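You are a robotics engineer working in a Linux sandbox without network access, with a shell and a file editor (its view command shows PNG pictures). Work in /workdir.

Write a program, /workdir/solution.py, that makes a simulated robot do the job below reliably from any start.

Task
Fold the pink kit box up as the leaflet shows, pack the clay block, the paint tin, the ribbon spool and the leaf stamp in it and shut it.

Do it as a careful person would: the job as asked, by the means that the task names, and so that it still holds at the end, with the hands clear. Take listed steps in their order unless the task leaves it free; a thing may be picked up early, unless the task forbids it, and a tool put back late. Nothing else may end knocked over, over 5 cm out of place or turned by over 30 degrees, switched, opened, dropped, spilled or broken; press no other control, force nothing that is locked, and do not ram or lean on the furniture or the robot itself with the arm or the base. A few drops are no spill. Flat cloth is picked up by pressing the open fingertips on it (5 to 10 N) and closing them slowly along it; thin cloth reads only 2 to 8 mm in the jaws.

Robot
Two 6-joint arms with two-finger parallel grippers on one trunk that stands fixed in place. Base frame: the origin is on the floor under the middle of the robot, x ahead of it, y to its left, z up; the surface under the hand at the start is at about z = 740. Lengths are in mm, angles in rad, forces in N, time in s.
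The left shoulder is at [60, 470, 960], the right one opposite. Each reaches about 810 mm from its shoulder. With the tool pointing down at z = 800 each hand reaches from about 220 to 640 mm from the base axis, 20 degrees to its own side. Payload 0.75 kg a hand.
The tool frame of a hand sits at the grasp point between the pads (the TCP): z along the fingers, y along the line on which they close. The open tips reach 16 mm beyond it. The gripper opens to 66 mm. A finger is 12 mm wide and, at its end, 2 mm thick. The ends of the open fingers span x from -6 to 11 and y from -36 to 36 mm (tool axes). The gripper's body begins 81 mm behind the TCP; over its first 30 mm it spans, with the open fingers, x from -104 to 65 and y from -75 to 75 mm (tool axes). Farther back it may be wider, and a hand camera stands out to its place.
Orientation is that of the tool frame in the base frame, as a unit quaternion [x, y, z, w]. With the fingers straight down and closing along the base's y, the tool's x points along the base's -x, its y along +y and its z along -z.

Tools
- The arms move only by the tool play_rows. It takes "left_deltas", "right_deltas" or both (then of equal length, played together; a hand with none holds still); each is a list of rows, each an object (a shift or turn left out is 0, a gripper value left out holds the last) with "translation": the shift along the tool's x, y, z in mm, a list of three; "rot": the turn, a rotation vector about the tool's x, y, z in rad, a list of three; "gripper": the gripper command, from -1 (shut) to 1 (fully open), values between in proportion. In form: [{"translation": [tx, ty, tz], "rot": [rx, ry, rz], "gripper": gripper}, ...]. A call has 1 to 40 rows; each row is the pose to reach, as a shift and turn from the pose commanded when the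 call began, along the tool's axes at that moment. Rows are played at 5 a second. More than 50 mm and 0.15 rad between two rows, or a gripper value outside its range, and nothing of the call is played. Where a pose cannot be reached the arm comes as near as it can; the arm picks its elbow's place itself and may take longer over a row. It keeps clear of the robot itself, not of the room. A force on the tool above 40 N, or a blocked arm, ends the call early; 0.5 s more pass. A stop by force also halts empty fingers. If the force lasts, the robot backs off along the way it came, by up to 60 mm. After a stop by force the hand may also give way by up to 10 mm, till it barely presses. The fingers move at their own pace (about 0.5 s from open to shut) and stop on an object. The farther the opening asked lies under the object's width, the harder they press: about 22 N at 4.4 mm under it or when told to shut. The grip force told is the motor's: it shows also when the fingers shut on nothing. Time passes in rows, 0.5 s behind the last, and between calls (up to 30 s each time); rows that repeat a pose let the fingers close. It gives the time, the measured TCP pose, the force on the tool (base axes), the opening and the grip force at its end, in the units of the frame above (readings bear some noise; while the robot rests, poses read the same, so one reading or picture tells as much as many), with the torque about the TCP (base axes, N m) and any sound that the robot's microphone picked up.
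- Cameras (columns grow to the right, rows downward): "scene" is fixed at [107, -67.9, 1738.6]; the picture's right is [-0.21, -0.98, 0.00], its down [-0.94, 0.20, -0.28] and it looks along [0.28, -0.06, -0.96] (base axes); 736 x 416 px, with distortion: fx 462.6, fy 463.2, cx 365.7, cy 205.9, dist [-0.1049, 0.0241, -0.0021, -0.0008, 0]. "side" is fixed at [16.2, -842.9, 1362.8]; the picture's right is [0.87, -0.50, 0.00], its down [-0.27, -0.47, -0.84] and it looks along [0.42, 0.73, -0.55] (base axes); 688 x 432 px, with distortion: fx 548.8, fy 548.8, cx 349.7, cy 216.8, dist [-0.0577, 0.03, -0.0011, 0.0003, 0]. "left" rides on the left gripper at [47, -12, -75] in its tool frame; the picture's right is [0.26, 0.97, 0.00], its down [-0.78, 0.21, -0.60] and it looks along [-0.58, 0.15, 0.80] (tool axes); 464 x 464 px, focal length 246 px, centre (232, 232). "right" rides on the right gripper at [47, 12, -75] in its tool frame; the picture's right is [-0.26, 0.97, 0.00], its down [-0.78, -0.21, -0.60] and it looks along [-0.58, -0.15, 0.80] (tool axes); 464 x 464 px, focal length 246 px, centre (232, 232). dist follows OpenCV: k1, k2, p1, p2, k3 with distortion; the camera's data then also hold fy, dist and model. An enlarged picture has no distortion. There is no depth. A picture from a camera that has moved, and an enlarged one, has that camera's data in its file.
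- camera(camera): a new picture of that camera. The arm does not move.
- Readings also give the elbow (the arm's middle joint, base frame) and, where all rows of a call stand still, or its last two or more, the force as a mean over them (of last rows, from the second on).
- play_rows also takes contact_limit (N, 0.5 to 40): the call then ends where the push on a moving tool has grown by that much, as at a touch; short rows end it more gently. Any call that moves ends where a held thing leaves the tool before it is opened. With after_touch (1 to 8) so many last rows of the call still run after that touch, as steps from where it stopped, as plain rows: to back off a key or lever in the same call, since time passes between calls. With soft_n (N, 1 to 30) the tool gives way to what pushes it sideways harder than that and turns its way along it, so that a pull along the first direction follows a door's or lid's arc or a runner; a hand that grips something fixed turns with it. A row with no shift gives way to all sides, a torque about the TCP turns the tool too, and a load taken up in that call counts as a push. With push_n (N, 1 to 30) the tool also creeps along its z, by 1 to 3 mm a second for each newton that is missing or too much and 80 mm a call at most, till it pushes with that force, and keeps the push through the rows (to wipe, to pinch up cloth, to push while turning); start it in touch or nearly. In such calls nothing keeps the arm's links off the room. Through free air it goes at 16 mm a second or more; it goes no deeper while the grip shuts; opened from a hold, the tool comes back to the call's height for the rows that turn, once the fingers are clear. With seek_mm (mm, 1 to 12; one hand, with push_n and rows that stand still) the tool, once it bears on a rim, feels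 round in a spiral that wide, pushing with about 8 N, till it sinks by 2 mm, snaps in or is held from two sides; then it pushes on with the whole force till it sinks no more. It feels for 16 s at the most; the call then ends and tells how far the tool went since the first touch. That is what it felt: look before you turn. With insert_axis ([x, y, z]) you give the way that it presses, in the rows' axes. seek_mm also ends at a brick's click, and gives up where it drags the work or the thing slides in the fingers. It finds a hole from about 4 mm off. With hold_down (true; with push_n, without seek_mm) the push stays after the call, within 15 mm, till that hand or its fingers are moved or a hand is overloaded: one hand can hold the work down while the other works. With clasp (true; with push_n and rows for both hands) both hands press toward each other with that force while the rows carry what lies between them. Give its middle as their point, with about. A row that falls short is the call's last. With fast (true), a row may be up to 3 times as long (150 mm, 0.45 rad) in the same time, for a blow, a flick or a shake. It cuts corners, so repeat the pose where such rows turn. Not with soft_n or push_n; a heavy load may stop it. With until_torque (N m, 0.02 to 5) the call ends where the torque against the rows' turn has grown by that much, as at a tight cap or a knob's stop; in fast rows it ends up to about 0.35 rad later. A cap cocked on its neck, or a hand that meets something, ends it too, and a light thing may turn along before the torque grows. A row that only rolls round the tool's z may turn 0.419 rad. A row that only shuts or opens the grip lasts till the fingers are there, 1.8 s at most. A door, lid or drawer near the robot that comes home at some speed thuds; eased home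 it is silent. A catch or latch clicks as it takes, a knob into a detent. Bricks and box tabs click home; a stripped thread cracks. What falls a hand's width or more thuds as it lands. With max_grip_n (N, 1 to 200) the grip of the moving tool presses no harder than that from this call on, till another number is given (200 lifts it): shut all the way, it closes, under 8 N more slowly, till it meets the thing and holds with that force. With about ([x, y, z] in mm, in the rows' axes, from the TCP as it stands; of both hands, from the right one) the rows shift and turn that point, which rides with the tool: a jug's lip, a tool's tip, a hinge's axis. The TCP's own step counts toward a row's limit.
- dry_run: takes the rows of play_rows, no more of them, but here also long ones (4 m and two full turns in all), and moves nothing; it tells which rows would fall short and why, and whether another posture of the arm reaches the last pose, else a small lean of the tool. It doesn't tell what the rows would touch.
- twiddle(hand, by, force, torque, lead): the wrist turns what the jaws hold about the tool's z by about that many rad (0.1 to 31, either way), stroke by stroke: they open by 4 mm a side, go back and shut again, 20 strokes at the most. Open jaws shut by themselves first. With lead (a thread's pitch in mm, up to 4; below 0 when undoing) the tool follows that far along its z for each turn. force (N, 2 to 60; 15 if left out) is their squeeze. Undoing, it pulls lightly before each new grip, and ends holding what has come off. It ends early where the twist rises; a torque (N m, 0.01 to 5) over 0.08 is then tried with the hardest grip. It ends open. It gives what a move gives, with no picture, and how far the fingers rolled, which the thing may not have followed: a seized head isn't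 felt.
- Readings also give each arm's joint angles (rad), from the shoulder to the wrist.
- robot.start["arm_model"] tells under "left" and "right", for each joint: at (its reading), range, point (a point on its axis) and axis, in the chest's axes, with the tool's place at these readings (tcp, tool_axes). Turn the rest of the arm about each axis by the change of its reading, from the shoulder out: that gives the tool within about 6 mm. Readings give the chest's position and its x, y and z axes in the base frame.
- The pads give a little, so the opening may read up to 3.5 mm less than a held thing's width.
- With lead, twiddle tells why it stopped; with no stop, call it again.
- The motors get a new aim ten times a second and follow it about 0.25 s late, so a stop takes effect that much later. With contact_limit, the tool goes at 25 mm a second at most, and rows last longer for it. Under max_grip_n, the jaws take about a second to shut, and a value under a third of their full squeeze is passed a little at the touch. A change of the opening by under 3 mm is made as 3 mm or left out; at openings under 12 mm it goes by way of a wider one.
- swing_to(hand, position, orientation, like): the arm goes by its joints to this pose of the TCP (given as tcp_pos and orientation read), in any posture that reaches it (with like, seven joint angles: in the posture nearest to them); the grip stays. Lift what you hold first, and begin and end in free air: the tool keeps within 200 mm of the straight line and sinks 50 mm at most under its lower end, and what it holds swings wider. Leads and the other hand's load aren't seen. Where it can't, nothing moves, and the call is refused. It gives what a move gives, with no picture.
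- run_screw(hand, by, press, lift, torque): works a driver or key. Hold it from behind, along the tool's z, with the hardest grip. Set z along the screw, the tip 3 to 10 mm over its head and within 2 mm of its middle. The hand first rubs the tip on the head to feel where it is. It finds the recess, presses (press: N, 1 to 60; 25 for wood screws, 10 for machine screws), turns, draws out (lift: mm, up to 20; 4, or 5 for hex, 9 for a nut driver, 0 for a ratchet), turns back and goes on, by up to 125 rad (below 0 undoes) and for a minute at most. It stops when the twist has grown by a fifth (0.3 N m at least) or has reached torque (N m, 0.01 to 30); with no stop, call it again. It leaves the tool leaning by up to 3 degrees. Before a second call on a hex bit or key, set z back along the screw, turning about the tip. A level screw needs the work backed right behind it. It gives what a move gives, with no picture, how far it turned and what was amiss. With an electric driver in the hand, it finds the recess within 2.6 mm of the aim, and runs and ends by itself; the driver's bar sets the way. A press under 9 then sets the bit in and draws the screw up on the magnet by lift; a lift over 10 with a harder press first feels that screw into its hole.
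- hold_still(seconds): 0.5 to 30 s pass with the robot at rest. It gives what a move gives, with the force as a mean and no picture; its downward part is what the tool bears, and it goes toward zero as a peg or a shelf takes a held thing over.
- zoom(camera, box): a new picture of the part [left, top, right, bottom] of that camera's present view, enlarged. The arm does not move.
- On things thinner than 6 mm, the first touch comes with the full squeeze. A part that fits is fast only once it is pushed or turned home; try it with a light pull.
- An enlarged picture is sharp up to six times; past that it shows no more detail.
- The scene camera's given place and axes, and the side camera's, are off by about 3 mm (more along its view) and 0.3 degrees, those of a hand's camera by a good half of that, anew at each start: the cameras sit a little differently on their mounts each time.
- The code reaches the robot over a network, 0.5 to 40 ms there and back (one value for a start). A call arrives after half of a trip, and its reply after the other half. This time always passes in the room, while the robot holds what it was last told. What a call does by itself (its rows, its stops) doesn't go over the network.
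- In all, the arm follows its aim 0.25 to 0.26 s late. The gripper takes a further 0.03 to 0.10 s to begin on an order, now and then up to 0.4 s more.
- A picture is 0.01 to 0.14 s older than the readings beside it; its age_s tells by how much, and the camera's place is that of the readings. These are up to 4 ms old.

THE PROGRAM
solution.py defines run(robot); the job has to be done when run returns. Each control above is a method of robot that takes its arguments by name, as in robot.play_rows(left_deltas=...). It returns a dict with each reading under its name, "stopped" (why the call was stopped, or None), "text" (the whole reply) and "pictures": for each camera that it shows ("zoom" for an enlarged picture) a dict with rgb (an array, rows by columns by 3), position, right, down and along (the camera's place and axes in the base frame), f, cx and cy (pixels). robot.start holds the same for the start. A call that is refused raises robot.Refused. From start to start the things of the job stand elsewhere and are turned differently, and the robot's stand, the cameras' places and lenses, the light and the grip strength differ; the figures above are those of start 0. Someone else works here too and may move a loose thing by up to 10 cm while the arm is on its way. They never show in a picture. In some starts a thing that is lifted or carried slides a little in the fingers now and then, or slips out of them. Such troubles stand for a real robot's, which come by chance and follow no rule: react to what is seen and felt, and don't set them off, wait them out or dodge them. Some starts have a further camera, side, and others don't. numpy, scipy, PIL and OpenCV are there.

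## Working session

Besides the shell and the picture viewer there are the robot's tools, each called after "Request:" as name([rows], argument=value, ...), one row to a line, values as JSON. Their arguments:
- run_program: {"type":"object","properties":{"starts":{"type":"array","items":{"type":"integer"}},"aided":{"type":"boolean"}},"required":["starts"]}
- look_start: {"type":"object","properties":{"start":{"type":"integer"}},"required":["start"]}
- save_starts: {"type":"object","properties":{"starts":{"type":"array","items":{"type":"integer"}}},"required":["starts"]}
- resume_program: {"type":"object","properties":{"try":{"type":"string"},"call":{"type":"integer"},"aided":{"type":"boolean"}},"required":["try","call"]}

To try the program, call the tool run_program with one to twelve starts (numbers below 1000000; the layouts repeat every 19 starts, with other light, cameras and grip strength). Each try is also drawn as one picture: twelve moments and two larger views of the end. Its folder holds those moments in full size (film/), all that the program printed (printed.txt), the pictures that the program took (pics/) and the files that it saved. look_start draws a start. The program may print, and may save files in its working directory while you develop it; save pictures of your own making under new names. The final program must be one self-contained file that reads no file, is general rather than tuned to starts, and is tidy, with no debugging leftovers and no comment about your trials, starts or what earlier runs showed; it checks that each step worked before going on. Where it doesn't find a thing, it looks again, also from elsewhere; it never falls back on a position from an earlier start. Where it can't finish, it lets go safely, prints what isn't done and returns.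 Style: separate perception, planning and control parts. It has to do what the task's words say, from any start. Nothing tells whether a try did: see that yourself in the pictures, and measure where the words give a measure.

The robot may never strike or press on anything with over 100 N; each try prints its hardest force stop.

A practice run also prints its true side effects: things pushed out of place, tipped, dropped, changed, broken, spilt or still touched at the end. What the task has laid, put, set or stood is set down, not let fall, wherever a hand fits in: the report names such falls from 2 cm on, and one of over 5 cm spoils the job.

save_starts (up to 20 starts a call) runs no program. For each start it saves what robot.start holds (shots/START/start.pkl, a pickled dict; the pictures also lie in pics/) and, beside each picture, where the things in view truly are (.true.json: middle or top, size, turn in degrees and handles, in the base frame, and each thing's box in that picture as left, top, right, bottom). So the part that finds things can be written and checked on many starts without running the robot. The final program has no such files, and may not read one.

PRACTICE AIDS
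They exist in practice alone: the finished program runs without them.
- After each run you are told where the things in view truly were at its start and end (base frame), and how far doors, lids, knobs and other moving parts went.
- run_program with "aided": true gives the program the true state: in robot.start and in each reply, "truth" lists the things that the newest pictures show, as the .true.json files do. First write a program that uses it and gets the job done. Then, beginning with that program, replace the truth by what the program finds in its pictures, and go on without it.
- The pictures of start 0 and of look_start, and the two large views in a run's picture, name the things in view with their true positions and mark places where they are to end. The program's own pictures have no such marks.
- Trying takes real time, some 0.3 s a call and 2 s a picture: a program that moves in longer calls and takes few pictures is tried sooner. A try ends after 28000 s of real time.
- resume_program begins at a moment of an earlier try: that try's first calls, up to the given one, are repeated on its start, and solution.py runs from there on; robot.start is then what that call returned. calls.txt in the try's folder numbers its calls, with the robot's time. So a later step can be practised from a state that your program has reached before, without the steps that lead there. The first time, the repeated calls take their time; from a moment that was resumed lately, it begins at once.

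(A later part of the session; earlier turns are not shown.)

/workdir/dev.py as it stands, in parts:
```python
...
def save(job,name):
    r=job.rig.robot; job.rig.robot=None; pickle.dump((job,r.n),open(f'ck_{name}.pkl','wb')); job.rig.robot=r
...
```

```bash
cd /workdir && python3 -c "
from PIL import Image
a=Image.open('runs/067_start7/pics/453_right.png');b=Image.open('runs/067_start7/pics/457_scene.png')
im=Image.new('RGB',(464*2+736,928));im.paste(a.resize((928,928)),(0,0));im.paste(b,(928,0));im.save('tmp/v.png')"; ls runs/067_start7/pics | grep png | tr '\n' ' '
```

```text
000_left.png 000_right.png 000_scene.png 000_side.png 006_scene.png 009_left.png 011_left.png 014_left.png 016_left.png 019_scene.png 021_right.png 024_right.png 026_right.png 029_right.png 031_scene.png 034_left.png 045_scene.png 048_right.png 059_scene.png 061_right.png 072_scene.png 076_left.png 084_scene.png 088_left.png 095_scene.png 098_right.png 103_right.png 112_left.png 113_right.png 116_scene.png 119_left.png 124_left.png 130_left.png 131_right.png 134_scene.png 137_right.png 144_left.png 145_right.png 148_scene.png 151_left.png 157_left.png 158_right.png 161_scene.png 164_left.png 171_scene.png 174_left.png 179_left.png 183_left.png 184_right.png 187_scene.png 190_left.png 191_right.png 240_left.png 241_right.png 247_scene.png 248_scene.png 250_left.png 253_left.png 255_scene.png 258_right.png 264_left.png 265_right.png 268_scene.png 270_left.png 274_scene.png 277_left.png 283_left.png 284_right.png 287_scene.png 290_left.png 294_left.png 300_left.png 301_right.png 305_scene.png 308_right.png 312_right.png 316_left.png 317_right.png 320_scene.png 323_right.png 327_right.png 331_left.png 332_right.png 336_scene.png 338_left.png 342_scene.png 345_right.png 350_left.png 351_right.png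 354_scene.png 357_right.png 360_right.png 363_left.png 364_right.png 367_scene.png 369_left.png 374_left.png 377_left.png 379_scene.png 381_right.png 383_right.png 385_scene.png 387_right.png 389_right.png 391_scene.png 393_right.png 395_right.png 397_scene.png 399_right.png 401_right.png 403_scene.png 405_right.png 407_right.png 409_scene.png 411_right.png 413_right.png 415_scene.png 417_right.png 419_right.png 421_scene.png 423_right.png 425_right.png 427_scene.png 429_right.png 431_right.png 433_scene.png 435_right.png 437_right.png 439_scene.png 441_right.png 443_right.png 445_scene.png 447_right.png 449_right.png 451_scene.png 453_right.png 455_right.png 457_scene.png 
```

View /workdir/tmp/v.png

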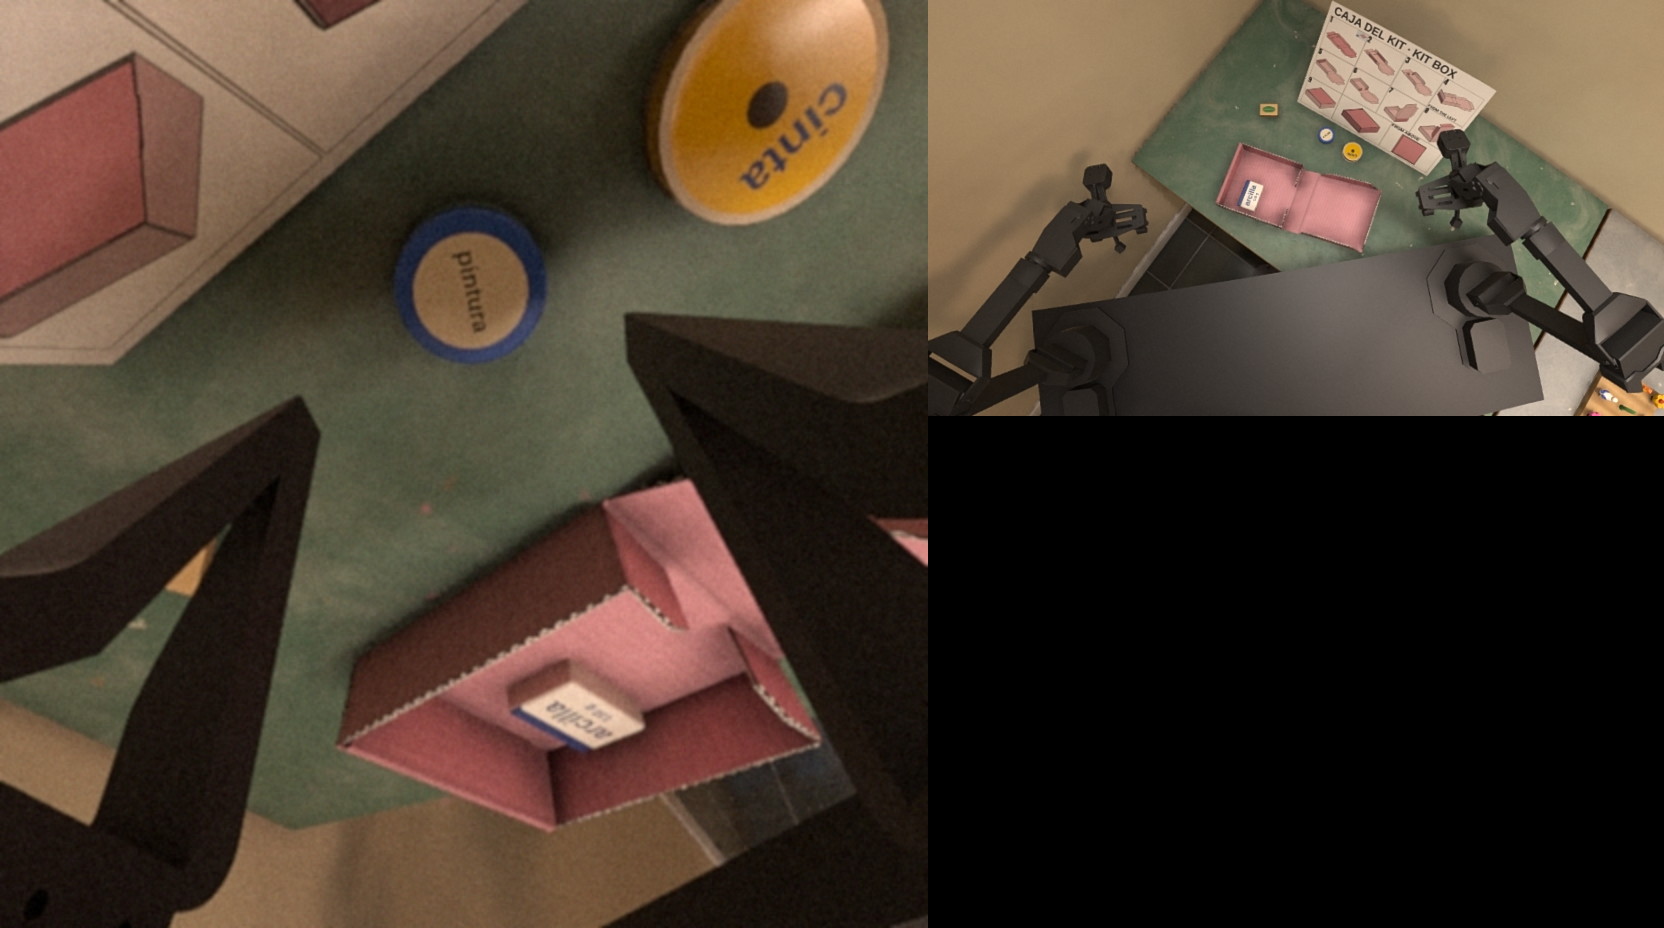

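```bash
cd /workdir && cat tmp/edges.py | head -50; cat tmp/ed.py; cat runs/067_start7/pics/453_right.json; sed -n 1,12p runs/067_start7/calls.txt
```

```text
import sys,json,glob
exec(open('/workdir/dev.py').read())
from PIL import Image
def loadview(p):
    d=json.load(open(p.replace('.png','.json'))); d['rgb']=np.array(Image.open(p).convert('RGB')); return View(d)
if __name__=='__main__':
    outs=[]
    for p in sys.argv[1:]:
        v=loadview(p); im=v.rgb.copy(); m=(im*0.5).astype(np.uint8); m[v.green]=(0,120,0); m[v.pink]=(200,100,160)
        e,_=v.card_edges(); e=np.clip(e.astype(int),0,im.shape[0]-1); m[e[:,1],e[:,0]]=(255,255,0); outs.append(np.vstack([im,m]))
    Image.fromarray(np.hstack(outs)).save('/tmp/e.png')
def loadshot(p):
    v=loadview(p); cam=p.split('_')[-1][:-4]
    if cam not in HANDS: return Shot(cam,v,None,v.origin)
    m=1 if cam=='left' else -1
    A=np.column_stack([unit([.26*m,.97,0]),unit([-.78,.21*m,-.6]),unit([-.58,.15*m,.8])]); U,_,V=np.linalg.svd(v.axes@A.T); R=U@V
    tcp=v.origin-R@[47,-12*m,-75]; return Shot(cam,v,inverse(cam,tcp,R),tcp)
def overlay(view,box):
    im=cv2.resize(view.rgb,None,fx=2,fy=2,interpolation=cv2.INTER_CUBIC); fr=box.frames()
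    for n,(p,_) in contour(view,box).items():
        for x,y in view.project(p@fr[n][0].T+fr[n][1]): cv2.circle(im,(int(2*x),int(2*y)),1,(0,255,255),-1)
    return im
import re
def sub(path,old,new,count=1):
    s=open('/workdir/'+path).read()
    assert s.count(old)>=1,(path,old[:60])
    assert count!=1 or s.count(old)==1,('many',path,old[:60])
    open('/workdir/'+path,'w').write(s.replace(old,new))
def redef(path,name,new,indent=''):
    """replace a def (up to the next def/blank top-level line of the same indent)"""
    s=open('/workdir/'+path).read()
    m=re.search(r'^%sdef %s\(.*?(?=^\n*(?:%s)\S|\Z)'%(indent,name,'|'.join([indent,''])),s[0:],re.S|re.M)
    i=m.start(); j=re.search(r'\n\n+(?=(?:%s)\S)|\n\Z'%('|'.join([indent,''])),s[i:]).start()+i
    open('/workdir/'+path,'w').write(s[:i]+new.strip('\n')+s[j:])
G,V,B,C,P,J='src/1_geometry.py src/2_vision.py src/3_belief.py src/4_control.py src/5_planning.py src/6_job.py'.split()
{"position": [535.3, -257.2, 906.6], "right": [-0.9793, -0.202, 0.0003], "down": [-0.1503, 0.73, 0.6668], "along": [-0.135, 0.653, -0.7453], "f": 245.5, "cx": 232.0, "cy": 232.0, "age_s": 0.04}1 0.9 s swing_to
2 1.6 s swing_to
3 4.2 s play_rows
4 6.3 s play_rows
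5 6.4 s camera
6 13.2 s play_rows
7 13.2 s camera
8 16.2 s play_rows
9 16.2 s camera
10 19.4 s play_rows
11 19.4 s camera
12 21.9 s play_rows
```

```bash
cd /workdir && grep -n "^def \|^class \|^[A-Z_]* = " src/5_planning.py | awk -F: '{printf "%s:%s; ", $1, substr($2,1,60)} END {print ""}'; sed -n '/^def grips/,$p' src/5_planning.py | head -5
```

```text
4:HOME = {"left"; 6:FINGERS = 2 * len(FINGER_BALLS); 7:BEST_SCORE = 24; 14:class Room; 37:def standing(cloud); 41:def apart(one, other); 47:def feasible(arms, strokes, subject, room); 68:def best(plans); 74:def best_pair(firsts, seconds); 88:def detours(*postures); 97:def route(arm, goal, room, other, laden=False); 127:SETTING_TIME = 25  # s for which a crease is held, so that i; 129:LEANS = (0, 10, -10, 20, -20, 30, -30); 132:def spring_back(bent); 136:def crease_moment(length, bent); 141:def swing(out, inward, degrees); 145:def named(part, ways); 149:def part_of(ways, *parts); 153:def by_pad(pad, closing, R, gap, push=NO_FORCE, step=ROW_SHI; 159:def press_ways(box, spot, closing, pitch, lean, flip, force); 166:def postures(ways, hands, cost=0.0, most=45, **fixed); 175:def presses(hands, spots, force=HOLD_FORCE); 180:def holding_spots(panel, lifted, us, vs); 192:def raise_ways(box, name, size, last, along, lean, twist, fl; 238:def ear_ways(box, name, last, along, lean, sway, flip); 258:def flank(R, direction, depth); 265:def tuck_ways(box, name, closing, pitch, lean, flip); 281:def astride(inner, outer, lean, flip); 288:def prop_ways(box, along, lean, flip); 300:def roll_ways(box, along, lean, flip); 352:def seat_ways(box, along, lean, flip, u=87.0); 359:def wall_grip_ways(box, along, lean, flip); 365:def pinch_ways(box, along, lean, flip); 374:def lid_lift_ways(box, along, lean, flip, last); 388:def on_lid(box, back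, lid, along, lean, flip, closing, force; 400:def lid_ways(box, last, **hand); 409:def back_ways(box, **hand); 418:def pressing_ways(box, **hand); 425:def shut_ways(box, **hand); 431:def shoehorn_ways(box, along, lean, flip); 446:def vantages(hand, points, facing); 456:def towing(stroke, goal); 464:def variants(ways, alongs, leans=LEANS, hands=HANDS, **fixed; 470:def raisings(name, alongs, **fixed); 482:def pair_up(arms, work, box, obstacles); 495:def side_work(mark); 503:def front_ear_work(mark); 511:def front_work(); 516:def roll_work(); 521:def back_ear_work(mark); 527:def wing_work(mark); 533:def flap_work(); 538:def lid_work(strokes, last); 543:def lid_pushes(ways); 547:def shut_work(); 554:TRAY = {"side+"; 555:WALLS_UP = {"side+"; 558:class Place(namedtuple("Place", "nominal spots")); 568:PLACES = SIDES_PLACE, FRONT_PLACE, BACK_PLACE, PACK_PLACE = ; 573:NUDGES = ((0, 0, 0), (10, -10, 0), (-10, 10, 0), (0, 0, 5), ; 574:SLIDE_SPOTS = {"left"; 578:def around(middle, box); 584:def lies_at(box, goal, shift, twist); 588:def swept_by(box, goal, place, edge); 597:def plan_place(arms, work, goals, obstacles); 606:def dragged(paths); 615:def plan_slide(arms, box, goal, room); 629:def squared(thing, grip); 634:def grip_width(thing, grip); 638:def grip_ways(thing, grip, slack, rise); 646:def putting_ways(thing, grip); 652:def leaving_ways(thing, grip); 657:def grips(thing); 664:def grip_cost(thing, grip); 669:def best_transfer(arms, thing, targets, room); 693:def plan_transfer(arms, thing, targets, box, others); 707:def turned(thing, cost); 711:def table_spots(spacing); 716:def gaps_to(points, spots); 720:def parking_spots(thing, swept, others); 731:def stops(thing, box, others); 741:def packing_spots(thing, box, others); 
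def grips(thing):
    closings = range(0, 360, 30) if thing.kind.round else (90, 270) if thing.kind.size[0] > 56 else range(0, 360, 90)
    skews, pitches = ((0,), (0,)) if thing.kind.round else ((0, 16, -16), (0, 8, -8))
    return [Grip(closing + skew, pitch, lean, 1)
            for closing, skew, pitch, lean in itertools.product(closings, skews, pitches, LEANS + (38, -38))]
```

```bash
cd /workdir && sed -n 1,125p src/5_planning.py; sed -n 552,750p src/5_planning.py
```

```text
# ======================================================================== planning

HOME = {"left": Way(np.array([330.0, 290.0, 910.0]), tool_axes(heading(90)), OPEN),
        "right": Way(np.array([260.0, -380.0, 980.0]), tool_axes(heading(90)), OPEN)}
FINGERS = 2 * len(FINGER_BALLS)
BEST_SCORE = 24

# One way of doing a step: ways(subject) gives the hand's path for the box or thing as last seen.
Stroke = namedtuple("Stroke", "hand ways cost")
Plan = namedtuple("Plan", "score stroke spheres")


class Room:
    """What a hand must keep clear of. Its fingers may come up to what is touchable."""

    def __init__(self, solid, touchable=NOTHING):
        far = [[0.0, 0.0, 0.0]]
        self.for_fingers = cKDTree(np.vstack([solid, far]))
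        self.for_body = cKDTree(np.vstack([solid, touchable, far]))

    def headroom(self, tips):
        """How far a thing that is held at these points stays above what lies below it."""
        points = self.for_body.data
        below = np.where(cdist(tips[:, :2], points[:, :2]) < 42, points[:, 2], TABLE_Z)
        return np.min(tips[:, 2] - below.max(1)) - 14

    def clearance(self, centres, radii):
        """How far the spheres of some postures stay outside the margins, at the least."""
        fingers, body = centres[:, :FINGERS], centres[:, FINGERS:]
        chest = np.maximum(centres[..., 0] - CHEST, centres[..., 2] - 860)
        return min(np.min(np.minimum(chest - 15, WALL - 8 - centres @ ALONG) - radii),
                   np.min(self.for_fingers.query(fingers)[0] - radii[:, :FINGERS]),
                   np.min(np.minimum(self.for_body.query(body)[0], body[..., 2] - TABLE_Z) - radii[:, FINGERS:]) - 6)


def standing(cloud):
    return cloud[cloud[:, 2] > TABLE_Z + 7]


def apart(one, other):
    """How far two arms' spheres stay outside their margin."""
    (a, a_radii), (b, b_radii) = one, other
    return np.min(cdist(a.reshape(-1, 3), b.reshape(-1, 3)) - a_radii.reshape(-1, 1) - b_radii.ravel()) - 15


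def feasible(arms, strokes, subject, room):
    """The strokes that can be reached and keep clear, best first."""
    plans = []
    for stroke in strokes:
        ways = stroke.ways(subject)
        ways = ways[:-1:1 + len(ways) // 14] + ways[-1:]
        if not all(comfortable(inverse(stroke.hand, way.tip - way.R @ TIP, way.R)) for way in ways):
            continue
        try:
            rows = [Row(arms[stroke.hand].joints(way.tip, way.R), way.gap, NO_FORCE) for way in ways]
        except Trouble:
            continue
        q = np.array([row.q for row in rows])
        slack = min(np.min(q - JOINT_LOW), np.min(JOINT_HIGH - q))
        spheres = arms[stroke.hand].spheres(rows)
        clearance = room.clearance(*spheres)
        if slack > 0 and clearance > 0:
            plans.append(Plan(min(clearance, 12) + 40 * min(slack, 0.3) - stroke.cost, stroke, spheres))
    return sorted(plans, key=lambda plan: -plan.score)


def best(plans):
    if not plans:
        raise NoRoom("no hand finds room for this step")
    return plans[0].stroke


def best_pair(firsts, seconds):
    """The best two plans, for different hands, that keep clear of each other."""
    pair, best_score = None, -np.inf
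    for first, second in itertools.product(firsts[:30], seconds):
        if first.stroke.hand != second.stroke.hand and first.score + second.score + 15 > best_score:
            gap = apart(first.spheres, second.spheres)
            score = first.score + second.score + min(gap, 30) / 2
            if gap > 0 and score > best_score:
                pair, best_score = (first.stroke, second.stroke), score
    if pair is None:
        raise NoRoom("the two hands find no room for this step")
    return pair


def detours(*postures):
    """Random postures near and between these, each with a height to which the hand first rises."""
    chance = np.random.default_rng(0)
    for spread in np.linspace(0.08, 0.4, 200):
        q = chance.dirichlet([0.4] * len(postures)) @ postures + chance.normal(0, spread, 6)
        if comfortable(q):
            yield [q], chance.choice((0, 30, 60))


def route(arm, goal, room, other, laden=False):
    """Rows that take a hand to a goal through free air, or None."""
    start, others = arm.goal._replace(push=NO_FORCE), other.spheres([other.aim])

    def least(rows):
        spheres = arm.spheres(rows)
        lowest = np.min(spheres[0][..., 2] - spheres[1]) - TABLE_Z
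        tips = spheres[0][:, [0, FINGERS // 2]].mean(1)
        return min(room.clearance(*spheres), apart(spheres, others), room.headroom(tips) if laden else lowest - 10)

    last = Row(arm.joints(goal.tip, goal.R), goal.gap, NO_FORCE)
    needed = min(5, least([arm.aim]) - 1, least([last]) - 1)
    home = arm.joints(HOME[arm.hand].tip, HOME[arm.hand].R)
    for stops, rise in itertools.chain(itertools.product(([], [home]), (0, 15, 30, 50, 80, 120)), detours(arm.aim.q, last.q, home)):
        top = max(min(start.tip[2], goal.tip[2]) + rise, 0)
        try:
            up, down = (way._replace(tip=way.tip + max(top - way.tip[2], 0) * UP) for way in (start, goal))
            rows, descent = arm.line([up]), arm.line([goal], down)
            for q in stops + [arm.joints(down.tip, down.R)]:
                rows += arm.sweep(rows[-1].q, q, goal.gap)
        except Trouble:
            continue
        if least(rows + descent) >= needed:
            return rows + descent
    return None


# ---- strokes on the box. A crease that was bent by some angle springs back about half way.

# ---- where the box lies for the work

TRAY = {"side+": 89, "side-": 89, "front ear+": 90, "front ear-": 90, "front": 90, "top": 86, "inner": 93}
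WALLS_UP = {"side+": 72, "side-": 72, "front ear+": 70, "front ear-": 70}


class Place(namedtuple("Place", "nominal spots")):
    """The box as it arrives at a place, and the spots (u, v) beside it that the fingers need."""

    def box(self, edge):
        """The box there, but far enough from the table's edge for the spots to be on the table."""
        box = self.nominal
        shift = max([0] + [edge + 10 - box.at(*spot) @ ACROSS for spot in self.spots])
        return box.moved(*(box.origin + shift * ACROSS)[:2], box.yaw)


PLACES = SIDES_PLACE, FRONT_PLACE, BACK_PLACE, PACK_PLACE = (
    Place(box_on_table(182, 333, 45), [(0, -152), (40, 152)]),
    Place(box_on_table(224, 284, 45, WALLS_UP), [(212, 0)]),
    Place(box_on_table(398, 317, 45, TRAY), [(-205, -142), (-205, 142)]),
    Place(box_on_table(282, 295, 60, TRAY | {"back ear+": 92, "back ear-": 92, "wing+": 88, "wing-": 88, "flap": 76}), []))
NUDGES = ((0, 0, 0), (10, -10, 0), (-10, 10, 0), (0, 0, 5), (0, 0, -5), (-12, -8, 0), (12, 8, 0))
SLIDE_SPOTS = {"left": [("front", 120, 60), ("base", 70, 70), ("base", 45, 35), ("inner", 160, 40)],
               "right": [("side-", -30, -100), ("side-", 30, -100), ("base", -50, -40), ("back", -110, -30)]}


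def around(middle, box):
    """The box where the one in the middle lies, and then a little off that."""
    return [box.moved(*(middle.origin + along * ALONG + across * ACROSS)[:2], middle.yaw + twist)
            for along, across, twist in NUDGES]


def lies_at(box, goal, shift, twist):
    return np.linalg.norm(goal.origin - box.origin) < shift and abs(twist_to(box, goal)) < twist


def swept_by(box, goal, place, edge):
    """The points that the box and the fingers pass over on the way to a goal at a place, and from there on."""
    later = [p for p in itertools.dropwhile(lambda p: p is not place, PLACES)]
    stops = [box, goal] + [p.box(edge) for p in later[1:]]
    clouds = [between(start.bent(end.angles), end, part).cloud()
              for start, end in zip(stops, stops[1:]) for part in np.linspace(0, 1, 6)]
    return np.vstack(clouds + [stop.at(*spot) for stop, p in zip(stops[1:], later) for spot in p.spots])


def plan_place(arms, work, goals, obstacles):
    """The first of the goals for the box at which there is room for some work."""
    for goal in goals:
        with contextlib.suppress(NoRoom):
            pair_up(arms, work, goal, obstacles)
            return goal
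    raise NoRoom("the box finds no place with room for this step")


def dragged(paths):
    """The paths of two pressing hands, kept in step and drawing along their way."""
    shifts = {hand: ways[-1].tip - ways[0].tip for hand, ways in paths.items()}
    lengths = {hand: max(np.linalg.norm(shift), 5) for hand, shift in shifts.items()}
    count = max(lengths.values()) // 12 + 2
    return {hand: [way._replace(push=way.push + 0.35 * SLIDE_FORCE * shifts[hand] / lengths[hand],
                                step=lengths[hand] / count + 0.01) for way in ways] for hand, ways in paths.items()}


def plan_slide(arms, box, goal, room):
    """Strokes with which both hands press on the flat card and slide it to a goal."""
    flat = [name for name, (R, _) in box.frames().items() if R[2, 2] > 0.997]
    spots = {hand: [(u, v, rank) for rank, (panel, u, v) in enumerate(SLIDE_SPOTS[hand]) if panel in flat] for hand in HANDS}
    strokes = [[towing(press, goal) for press in presses([hand], spots[hand], SLIDE_FORCE)] for hand in HANDS]
    return best_pair(*(feasible(arms, one_hand, box, room) for one_hand in strokes))


# ---- strokes on the things

HOVER, TAKING_SLACK, LEAVING_SLACK, SWEEP_MARGIN = 72.0, 22.0, 9.0, 9.0
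Grip = namedtuple("Grip", "closing pitch lean flip")  # closing counts from the thing's length


def squared(thing, grip):
    """The grip once the closing jaws have turned the thing square between them."""
    return grip if thing.kind.round else grip._replace(closing=90 * round(grip.closing / 90))


def grip_width(thing, grip):
    return thing.kind.size[0 if squared(thing, grip).closing % 180 == 0 else 1]


def grip_ways(thing, grip, slack, rise):
    """Down around a thing, with the fingers `slack` wider than it."""
    R = tool_axes(heading(thing.yaw + grip.closing), *grip[1:])
    gap = min(OPEN, grip_width(thing, grip) + slack)
    tip = thing.foot + (4 + 6 * abs(R[2, 0]) + gap / 2 * abs(R[2, 1])) * UP
    return [Way(tip + rise * UP, R, gap), Way(tip + 24 * UP, R, gap, step=20), Way(tip, R, gap, step=8)]


def putting_ways(thing, grip):
    """Down with a thing till it stands."""
    *above, down = (way._replace(gap=0) for way in grip_ways(thing, grip, 0, 40 if thing.foot[2] == TABLE_Z else HOVER))
    return above + [down, down._replace(push=-2 * UP)]


def leaving_ways(thing, grip):
    high, low, down = grip_ways(thing, grip, LEAVING_SLACK, HOVER)
    return [down] * 3 + [low._replace(step=10), high]


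def grips(thing):
    closings = range(0, 360, 30) if thing.kind.round else (90, 270) if thing.kind.size[0] > 56 else range(0, 360, 90)
    skews, pitches = ((0,), (0,)) if thing.kind.round else ((0, 16, -16), (0, 8, -8))
    return [Grip(closing + skew, pitch, lean, 1)
            for closing, skew, pitch, lean in itertools.product(closings, skews, pitches, LEANS + (38, -38))]


def grip_cost(thing, grip):
    skew, lengthwise = grip.closing - squared(thing, grip).closing, grip_width(thing, grip) > min(thing.kind.size[:2])
    return abs(grip.lean) / 4 + abs(grip.pitch) + abs(skew) * 0.7 + 3 * lengthwise


def best_transfer(arms, thing, targets, room):
    """A stroke that takes the thing, its grip, and the target where the same grip sets it down.

    targets are pairs of the thing as it is to lie and the cost of that.
    """
    def stroke(hand, grip, slack, cost):
        return Stroke(hand, partial(grip_ways, grip=grip, slack=slack, rise=HOVER), cost)

    takes = feasible(arms, [stroke(hand, grip, TAKING_SLACK, grip_cost(thing, grip))
                            for hand in HANDS for grip in grips(thing)], thing, room)
    choice, best_score = None, -np.inf
    for take in takes[:12]:
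        grip = squared(thing, take.stroke.ways.keywords["grip"])
        for target, cost in sorted(targets, key=lambda pair: pair[1]):
            cost += abs((target.yaw - thing.yaw + 180) % 360 - 180) / 60
            if take.score + BEST_SCORE - cost > best_score + 1:
                for put in feasible(arms, [stroke(take.stroke.hand, grip, LEAVING_SLACK, cost)], target, room):
                    if take.score + put.score > best_score:
                        choice, best_score = (take.stroke, grip, target), take.score + put.score
    if choice is None:
        raise NoRoom(f"no hand can take the {thing.name} to its place")
    return choice


def plan_transfer(arms, thing, targets, box, others):
    """Like best_transfer, but by way of a stop that both hands reach where no hand can go straight there."""
    room = Room(np.vstack([others, standing(box.cloud())]))
    try:
        return best_transfer(arms, thing, targets, room)
    except NoRoom:
        for stop in stops(thing, box, others)[:12]:
            with contextlib.suppress(NoRoom):
                first = best_transfer(arms, thing, turned(stop, 0), room)
                best_transfer(arms, first[2], targets, room)
                return first
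        raise


def turned(thing, cost):
    return [(thing._replace(yaw=thing.yaw + twist), cost) for twist in range(-180, 180, 30)]


def table_spots(spacing):
    return [on_table(along, across) for along in np.arange(-40, WALL - 55, spacing)
            for across in np.arange(170, 640, spacing)]


def gaps_to(points, spots):
    return cKDTree(np.vstack([points, [[0, 0, 0]]])[:, :2]).query(np.array(spots)[:, :2])[0]


def parking_spots(thing, swept, others):
    """Places on the table, within reach, that are clear of what the box will sweep and of other things."""
    spots = table_spots(12)
    rooms = np.minimum(gaps_to(swept, spots) - SWEEP_MARGIN - 7, gaps_to(others, spots) - 12) - thing.radius
    reaches = cdist(spots, list(SHOULDER.values())).min(1)
    costs = cdist(spots, [thing.foot])[:, 0] / 25 - np.minimum(rooms, 20) / 4 + np.maximum(reaches - 620, 0) / 10
    return [target for spot, room, reach, cost in zip(spots, rooms, reaches, costs)
            if room > 0 and reach < 730 and spot[0] > CHEST + 100
            for target in turned(thing._replace(foot=spot), cost)]


def stops(thing, box, others):
    """Places on the bare table or the middle of the flat card, those nearest to both shoulders first."""
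    spots, card = table_spots(28), box.cloud()
    clear = gaps_to(np.vstack([others, standing(card)]), spots) > thing.radius + 25
    bare = gaps_to(card, spots) > thing.radius + 10
    on_card = np.abs(box.local(np.array(spots))[:, :2] - [40, 0]).max(1) < 55
    spots = [np.r_[spot[:2], box.floor(spot)] for spot, good in zip(spots, clear & (bare | on_card)) if good and spot[0] > CHEST + 100]
    return [thing._replace(foot=spot) for spot in sorted(spots, key=lambda spot: cdist([spot], list(SHOULDER.values())).max())]


def packing_spots(thing, box, others):
    """Places in the quarters of the tray that are still free."""
    targets = []
    for u, v, du, dv in itertools.product((-42, 28), (-38, 38), (0, -7, 7), (0, -6, 6)):
        for twist in range(0, 360, 30 if thing.kind.size[0] < 56 else 90):
            target = thing._replace(foot=box.at(u + du, v + dv, CARD), yaw=box.yaw + twist)
            room = min(box.room_left(target), gaps_to(others, target.cloud()).min() - 4)
            if room > 4:
                targets.append((target, np.hypot(du, dv) / 6 - min(room, 12) / 2))
    return targets
```

```bash
cd /workdir && grep -n -i "transfer\|stamp\|STOP" runs/067_start8/log.txt | tail -42 | cut -c1-200; cat runs/067_start8/printed.txt | head -20
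```

```text
142:thing leaf stamp 9 [379.4 557.5] 260 0.86
156:T STOP a move ended early: stopped in row 5 (right hand): the force on the tool passed its limit at 40 N (the readings are from after the stop); the commande
178:thing leaf stamp 9 [379.4 557.5] 260 0.86
212:thing leaf stamp 9 [379.4 557.5] 260 0.86
232:thing leaf stamp 9 [378.7 556.8] 260 0.86
255:thing leaf stamp 9 [380.8 557.5] 260 0.86
280:thing leaf stamp 9 [380.8 557.5] 260 0.86
300:thing leaf stamp 9 [380.8 557.5] 260 0.86
330:thing leaf stamp 9 [380.8 557.5] 260 0.86
380:T STOP a move ended early: stopped in row 2 (left hand): the held thing left the tool; the commanded pose is now the measured one
406:thing leaf stamp 9 [380.8 557.5] 260 0.86
412:thing leaf stamp 9 [380.8 557.5] 260 0.86
433:thing leaf stamp 9 [380.8 557.5] 260 0.86
463:thing leaf stamp 9 [380.8 557.5] 260 0.86
478:thing leaf stamp 9 [380.8 557.5] 260 0.86
506:thing leaf stamp 9 [380.8 557.5] 260 0.86
542:thing leaf stamp 9 [380.8 557.5] 260 0.86
577:thing leaf stamp 9 [380.8 557.5] 260 0.86
612:thing leaf stamp 9 [380.8 557.5] 260 0.86
627:thing leaf stamp 9 [380.8 557.5] 260 0.86
650:thing leaf stamp 9 [380.8 557.5] 260 0.86
677:thing leaf stamp 9 [380.8 557.5] 260 0.86
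682:transfer clay block [567.8 264.6] -> [299.2 260.7] left (270, 0, 20, 1) 318
698:thing leaf stamp 9 [380.8 557.5] 260 0.86
701:transfer paint tin [255.8 540.6] -> [263.6 342.9] right (120, 0, -10, 1) 360
717:thing leaf stamp 9 [380.8 557.5] 260 0.86
720:transfer ribbon spool [297.4 604.2] -> [231.7 279. ] right (120, 0, -20, 1) 390
735:thing leaf stamp 9 [380.1 558.2] 260 0.86
739:transfer leaf stamp [380.1 558.2] -> [324.8 331.6] right (180, 0, -38, 1) 10
741:thing leaf stamp 25 [384.4 561. ] 260 0.80
750:thing leaf stamp 9 [381.5 582.2] 298 0.06
754:thing leaf stamp 400 [432.4 611.9] 266 0.87
757:thing leaf stamp 9 [432.4 611.9] 266 0.87
763:thing leaf stamp 9 [432.4 611.9] 266 0.87
769:thing leaf stamp 9 [432.4 611.9] 266 0.87
775:thing leaf stamp 9 [432.4 611.9] 266 0.87
781:thing leaf stamp 9 [432.4 611.9] 266 0.87
787:thing leaf stamp 9 [432.4 611.9] 266 0.87
793:thing leaf stamp 9 [432.4 611.9] 264 0.87
799:thing leaf stamp 9 [432.4 611.9] 266 0.87
805:thing leaf stamp 9 [432.4 611.9] 266 0.87
811:thing leaf stamp 9 [432.4 611.9] 266 0.87
raising the left-hand wall: a move ended early: stopped in row 5 (right hand): the force on the tool passed its limit at 40 N (the readings are from after the stop); the commanded pose is now the measured one
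packing the things: the leaf stamp is not in the grip
packing the things: no hand can take the leaf stamp to its place
packing the things: no hand can take the leaf stamp to its place
packing the things: no hand can take the leaf stamp to its place
packing the things: no hand can take the leaf stamp to its place
packing the things: no hand can take the leaf stamp to its place
packing the things: no hand can take the leaf stamp to its place
packing the things: no hand can take the leaf stamp to its place
packing the things: no hand can take the leaf stamp to its place
packing the things: no hand can take the leaf stamp to its place
packing the things: no hand can take the leaf stamp to its place
packing the things did not work
FAILED in pack #401 t=919 box [286.6 296.1] 59.7 err [6.1 4.3 0.7] 
```

```bash
cd /workdir && sed -n 739,754p runs/067_start8/log.txt | cut -c1-150; ls runs/067_start8/pics | grep png | tail -22 | tr '\n' ' '; sed -n 148,158p runs/067_start8/log.txt | cut -c1-220;  sed -n 376,382p runs/067_start8/log.txt | cut -c1-220
```

```text
transfer leaf stamp [380.1 558.2] -> [324.8 331.6] right (180, 0, -38, 1) 10
#384 right n=16 tip [378.1 556.9] z75.2 miss [-2.3 -0.5 -4.5] gap 65.9 F-12,6,2 g0 side-=89 side+=89 frontE-=90 frontE+=90 backE-=93 backE+=92 front=9
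thing leaf stamp 25 [384.4 561. ] 260 0.80
#386 right n=7 tip [383.2 564.3] z5.4 miss [ 1.6 -3.2 -2.3] gap 65.9 F-13,6,4 g0 side-=89 side+=89 frontE-=90 frontE+=90 backE-=93 backE+=92 front=90 
#387 right n=4 tip [385.2 564. ] z5.8 miss [ 2.7 -1.5 -1.9] gap 0.6 F1,-0,2 g0 side-=89 side+=89 frontE-=90 frontE+=90 backE-=93 backE+=92 front=90 to
#388 right n=8 tip [386.7 564.7] z74.6 miss [1.7 0.5 0.7] gap 27.5 F9,-4,-3 g0 side-=89 side+=89 frontE-=90 frontE+=90 backE-=93 backE+=92 front=90 to
  try right 0 0.0 sur 0.0 m 0 [0. 0. 0. 0. 0. 0. 0. 0.] POOR
chose False 1 {}
#390 right n=16 tip [-83.8 451.8] z245.6 miss [0.2 1.3 5.6] gap 65.6 F4,-3,1 g0 side-=89 side+=89 frontE-=90 frontE+=90 backE-=93 backE+=92 front=90 t
  try scene 505 0.83 sur 0.2 m 9315 [-0.  -0.   0.1 -0.1 -0.   0.1 -0.   0.3] 
chose True 1 {}
thing leaf stamp 9 [381.5 582.2] 298 0.06
thing clay block 9 [297.5 257. ] 330 0.87
thing paint tin 9 [259.6 341.7] 0 0.94
thing ribbon spool 9 [229.7 277.5] 0 0.85
thing leaf stamp 400 [432.4 611.9] 266 0.87
397_scene.png 399_right.png 404_right.png 407_right.png 409_scene.png 411_right.png 416_right.png 419_right.png 421_scene.png 423_right.png 427_right.png 429_scene.png 430_scene.png 431_scene.png 432_scene.png 433_scene.png 434_scene.png 435_scene.png 436_scene.png 437_scene.png 438_scene.png 439_scene.png pair ('left', {'along': -40, 'lean': 0, 'flip': 1, 'name': 'side+', 'twist': 1, 'size': (48, 177, 38), 'last': 130, 'dwell': 25}) ('right', {'closing': 0, 'pitch': 25, 'lean': 20, 'flip': 1, 'spot': [0, -25], 'force': 21
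#82 right n=11 tip [189.3 378.7] z69.3 miss [3.4 3.8 2.7] gap 0.0 F-7,1,1 g25 side-=75
#83 left n=22 tip [223.3 244.7] z66.6 miss [ 0.4  0.9 -1.7] gap 65.9 F4,10,1 g0 side-=75
look left 524 0.99 sur 0.7 [-0.   0.2 -0.1] [-0.  -0.  -0.1] [-0.1 -0.3  0.1  0. ] 
#85 right n=9 tip [182.3 378.5] z6.7 miss [-1.6 -0.7  2.1] gap 0.0 F-3,-2,24 g25 side-=75
#86 left n=10 tip [227.4 255.9] z3.7 miss [6.7 1.2 1.4] gap 66.1 F1,14,-2 g1 right n=10 tip [182.6 380.1] z6.9 miss [-0.3 -1.7  2.3] gap 0.0 F-2,-7,27 g25 side-=75
#87 left n=18 tip [236.4 256.6] z23.3 miss [  1.8   8.4 -16. ] gap 66.1 F3,15,-8 g0 right n=18 tip [182.4 382.9] z6.9 miss [ 1.6 -3.8  2.3] gap 0.0 F-3,-6,24 g24 side-=75 side+=11
shows True {'side+': 32} [758, 645, 484, 115, 233, 1076, 2348]
T STOP a move ended early: stopped in row 5 (right hand): the force on the tool passed its limit at 40 N (the readings are from after the stop); the commande
#89 left n=14 tip [236.3 260.4] z19.4 miss [-0.4 -0.2  0.2] gap 47.7 F-1,-3,-2 g0 right n=14 tip [184.5 388.5] z9.2 miss [-0.3 -0.7 -0.1] gap 0.0 F-1,-1,2 g0 side-=74 side+=6
#90 left n=7 tip [236.  255.6] z71.3 miss [-3.6  3.2 -2.7] gap 59.8 F0,-1,-4 g0 side-=74
#213 left n=2 tip [300.8 243.5] z11.4 miss [ 0.3  7.5 -7.1] gap 35.8 F3,9,6 g2 right n=2 tip [180.6 370.1] z8.1 miss [-2.2 -3.9  0.4] gap 52.5 F2,-0,16 g0 side-=90 side+=90 frontE-=90 frontE+=90 front=90 top=98 inner=46
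#214 left n=2 tip [300.4 241.7] z2.9 miss [ -2.2   8.3 -11.4] gap 36.8 F2,10,4 g4 right n=2 tip [180.6 370.1] z8.1 miss [-2.2 -3.9  0.4] gap 52.3 F2,-1,16 g0 side-=90 side+=90 frontE-=90 frontE+=90 front=90 top=98 inner=
#215 left n=1 tip [300.5 241.8] z2.8 miss [ -4.    8.8 -13.9] gap 36.8 F1,14,4 g3 right n=1 tip [180.6 370.1] z8.1 miss [-2.2 -3.9  0.4] gap 52.5 F3,-1,15 g0 side-=90 side+=90 frontE-=90 frontE+=90 front=90 top=98 inner=
#216 left n=1 tip [300.5 242. ] z2.9 miss [ -5.6   9.2 -16.4] gap 36.6 F1,16,4 g3 right n=1 tip [180.6 370.1] z8.1 miss [-2.2 -4.   0.4] gap 52.3 F3,-1,15 g0 side-=90 side+=90 frontE-=90 frontE+=90 front=90 top=97 inner=
T STOP a move ended early: stopped in row 2 (left hand): the held thing left the tool; the commanded pose is now the measured one
#217 left n=2 tip [307.5 245.9] z6.2 miss [ 0.2  0.  -0.1] gap 26.9 F0,-6,-0 g4 right n=2 tip [180.8 370.4] z8.3 miss [-0.1 -0.8 -0.1] gap 52.5 F-2,-2,4 g0 side-=90 side+=90 frontE-=90 frontE+=90 front=89 top=97 inner=62
#218 left n=5 tip [307.4 246.9] z6.3 miss [ -1.8   8.2 -14.4] gap 27.0 F2,-5,-4 g4 right n=5 tip [180.5 370.8] z8.4 miss [-1.8 -4.6  0.7] gap 52.2 F-0,-1,17 g0 side-=90 side+=90 frontE-=90 frontE+=90 front=89 top=96 inne
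```

```bash
cd /workdir && python3 -c "
from PIL import Image
a=Image.open('runs/067_start8/pics/423_right.png');b=Image.open('runs/067_start8/pics/427_right.png');c=Image.open('runs/067_start8/pics/421_scene.png').crop((200,0,600,300));d=Image.open('runs/067_start8/pics/429_scene.png').crop((200,0,600,300))
im=Image.new('RGB',(928+400,600));im.paste(a,(0,0));im.paste(b,(464,0));im.paste(c,(928,0));im.paste(d,(928,300));im.save('tmp/v.png')"; ls runs/067_start8; cat runs/067_start8/*.txt | grep -i -n "someone\|moved\|worker" | head
```

```text
calls.txt
ch_078.pkl
ch_081.pkl
ch_093.pkl
ch_098.pkl
ch_112.pkl
ch_115.pkl
ch_133.pkl
ch_136.pkl
ch_145.pkl
ch_148.pkl
ch_169.pkl
ch_172.pkl
ch_225.pkl
ch_230.pkl
ch_236.pkl
ch_238.pkl
ch_248.pkl
ch_251.pkl
ch_267.pkl
ch_270.pkl
ch_283.pkl
ch_286.pkl
ch_298.pkl
ch_301.pkl
ch_313.pkl
ch_316.pkl
ch_331.pkl
ch_334.pkl
ch_344.pkl
ch_347.pkl
ck_back.pkl
ck_bear+.pkl
ck_bear-.pkl
ck_begin.pkl
ck_fear+.pkl
ck_fear-.pkl
ck_flap.pkl
ck_front.pkl
ck_lift.pkl
ck_roll.pkl
ck_side+.pkl
ck_side-.pkl
ck_wing+.pkl
ck_wing-.pkl
film
film.png
log.txt
pics
printed.txt
solution.py
```

View /workdir/tmp/v.png

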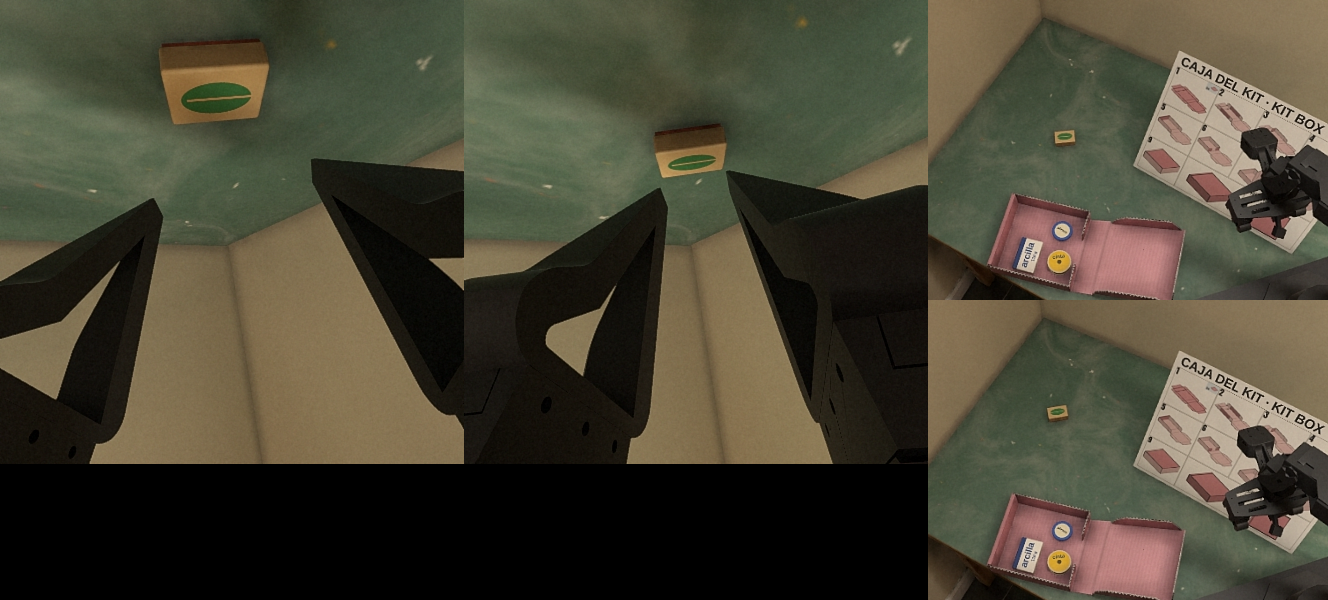

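```bash
cd /workdir && sed -n 1,150p src/1_geometry.py | grep -v "^$" | sed -n 12,150p
```

```text
from scipy import ndimage
from scipy.spatial import cKDTree
from scipy.spatial.distance import cdist
from scipy.spatial.transform import Rotation
# ======================================================================== geometry
UP = np.array([0.0, 0.0, 1.0])
NO_FORCE, NOTHING = np.zeros(3), np.zeros((0, 3))
TABLE_Z = 740.0
ALONG, ACROSS = np.array([[1.0, 1.0, 0.0], [1.0, -1.0, 0.0]]) / np.sqrt(2)  # the table's own axes
WALL = 628.0   # how far along the table the wall stands
CHEST = 170.0  # how far the robot's chest plate stands out over the table
LEAFLET_LEAN = np.radians(25)
HANDS = ("left", "right")
OTHER = {"left": "right", "right": "left"}
class Trouble(Exception):
    """A step did not work."""
class NoRoom(Trouble):
    """No plan for a step is within reach and clear of things."""
class Slipped(Trouble):
    """What was between the fingers has left them."""
def unit(v):
    v = np.asarray(v, float)
    return v / np.linalg.norm(v)
def spin(rotvec):
    return cv2.Rodrigues(np.asarray(rotvec, float))[0]
def turn(axis, degrees):
    return spin(np.asarray(axis, float) * np.radians(degrees))
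def rotvec(R):
    return Rotation.from_matrix(R).as_rotvec()
def heading(degrees):
    return np.array([np.cos(np.radians(degrees)), np.sin(np.radians(degrees)), 0.0])
def steps(first, last, most):
    """Evenly spaced values after `first` up to `last`, at most `most` apart."""
    return np.linspace(first, last, max(1, int(np.ceil(abs(last - first) / most))) + 1)[1:]
def on_table(along, across, height=0.0):
    return along * ALONG + across * ACROSS + (TABLE_Z + height) * UP
# ---- arms: shoulder swivel, shoulder, elbow and a three-axis wrist
SHOULDER = {"left": np.array([60.0, 470.0, 960.0]), "right": np.array([60.0, -470.0, 960.0])}
MIRROR = {"left": -1.0, "right": 1.0}
UPPER_ARM = np.array([59.55, 0.0, 300.0])
FOREARM, WRIST_TO_TCP = 300.0, 200.0
TOOL_IN_FLANGE = np.array([[0.0, 0.0, 1.0], [0.0, 1.0, 0.0], [-1.0, 0.0, 0.0]])
JOINT_LOW = np.array([-3.0, -1.75, 0.45, -2.6, 0.2, -2.95])
JOINT_HIGH = np.array([3.0, 1.17, 3.0, 2.6, 2.1, 2.95])
TIP = np.array([3.0, 0.0, 16.0])  # midway between the fingertips, in tool axes
OPEN = 66.0
Posture = namedtuple("Posture", "tcp R jacobian elbow wrist")
def forward(hand, q):
    m, shoulder = MIRROR[hand], SHOULDER[hand]
    R1 = spin([0, 0, m * q[0]])
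    R2 = R1 @ spin([0, q[1], 0])
    R3 = R2 @ spin([0, q[2] - np.pi / 2, 0])
    R4 = R3 @ spin([m * q[3], 0, 0])
    R5 = R4 @ spin([0, q[4], 0])
    R = R5 @ spin([m * q[5], 0, 0]) @ TOOL_IN_FLANGE
    elbow = shoulder + R2 @ UPPER_ARM
    wrist = elbow + FOREARM * R3[:, 0]
    tcp = wrist + WRIST_TO_TCP * R[:, 2]
    axes = np.array([m * UP, R1[:, 1], R1[:, 1], m * R3[:, 0], R4[:, 1], m * R5[:, 0]])
    arms = tcp - np.array([shoulder, shoulder, elbow, wrist, wrist, wrist])
    return Posture(tcp, R, np.vstack([np.cross(axes, arms).T, axes.T]), elbow, wrist)
def inverse(hand, tcp, R):
    """The elbow-up joint angles for a pose of the tool, or None beyond reach."""
    m, upper = MIRROR[hand], np.linalg.norm(UPPER_ARM)
    bend = np.arctan2(UPPER_ARM[0], UPPER_ARM[2])
    d = tcp - WRIST_TO_TCP * R[:, 2] - SHOULDER[hand]
    span, swivel = np.linalg.norm(d), np.arctan2(d[1], d[0])
    if not 50 < span < upper + FOREARM:
        return None
    q2 = (np.arctan2(np.hypot(d[0], d[1]), d[2]) - bend
          - np.arccos((upper ** 2 + span ** 2 - FOREARM ** 2) / (2 * upper * span)))
    q3 = np.pi + bend - np.arccos((upper ** 2 + FOREARM ** 2 - span ** 2) / (2 * upper * FOREARM))
    M = (spin([0, 0, swivel]) @ spin([0, q2 + q3 - np.pi / 2, 0])).T @ R @ TOOL_IN_FLANGE.T
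    return np.array([m * swivel, q2, q3, m * np.arctan2(M[1, 0], -M[2, 0]),
                     np.arccos(np.clip(M[0, 0], -1, 1)), m * np.arctan2(M[0, 1], M[0, 2])])
def comfortable(q):
    return q is not None and bool(np.all(q > JOINT_LOW) and np.all(q < JOINT_HIGH))
def tool_axes(closing, pitch=0.0, lean=0.0, flip=1):
    """A hand whose fingers close along the level direction `closing`.
    Pitch makes the fingers point that way, lean tips them about the closing line,
    and flip chooses the side of the hand camera.
    """
    side = np.cross(closing, UP)
    y = turn(side, pitch) @ closing
    z = turn(y, lean) @ turn(side, pitch) @ -UP
    return np.column_stack([np.cross(flip * y, z), flip * y, z])
# ---- the hand and forearm as spheres (x, y, z, radius), for keeping clear of things
FINGER_BALLS = np.array([[3, 1.5, 12, 4], [3, 4, 0, 7], [2, 8, -18, 12], [13, 14, -42, 14],
                         [-13, 14, -42, 14], [14, 14, -62, 14], [-14, 14, -62, 14]], float)
BODY_BALLS = np.array([[0, -54, -90, 25], [0, -20, -92, 28], [0, 20, -92, 28], [0, 54, -90, 25],
                       [47, 0, -84, 22], [-45, 0, -112, 24], [-82, 0, -115, 30],
                       [0, 0, -125, 40], [0, 0, -165, 38], [0, 0, -200, 42]], float)
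FINGER_HULL = np.array([(x, y, z) for xs, ys, z in (((-5, 11), (-2, 4), 18), ((-28, 28), (-2, 27), -47), ((-28, 28), (-2, 27), -62))
                        for x in xs for y in ys], float)
def balls(hand, q, gap):
    """Centres and radii of the spheres; the fingers' come first."""
    posture = forward(hand, q)
```

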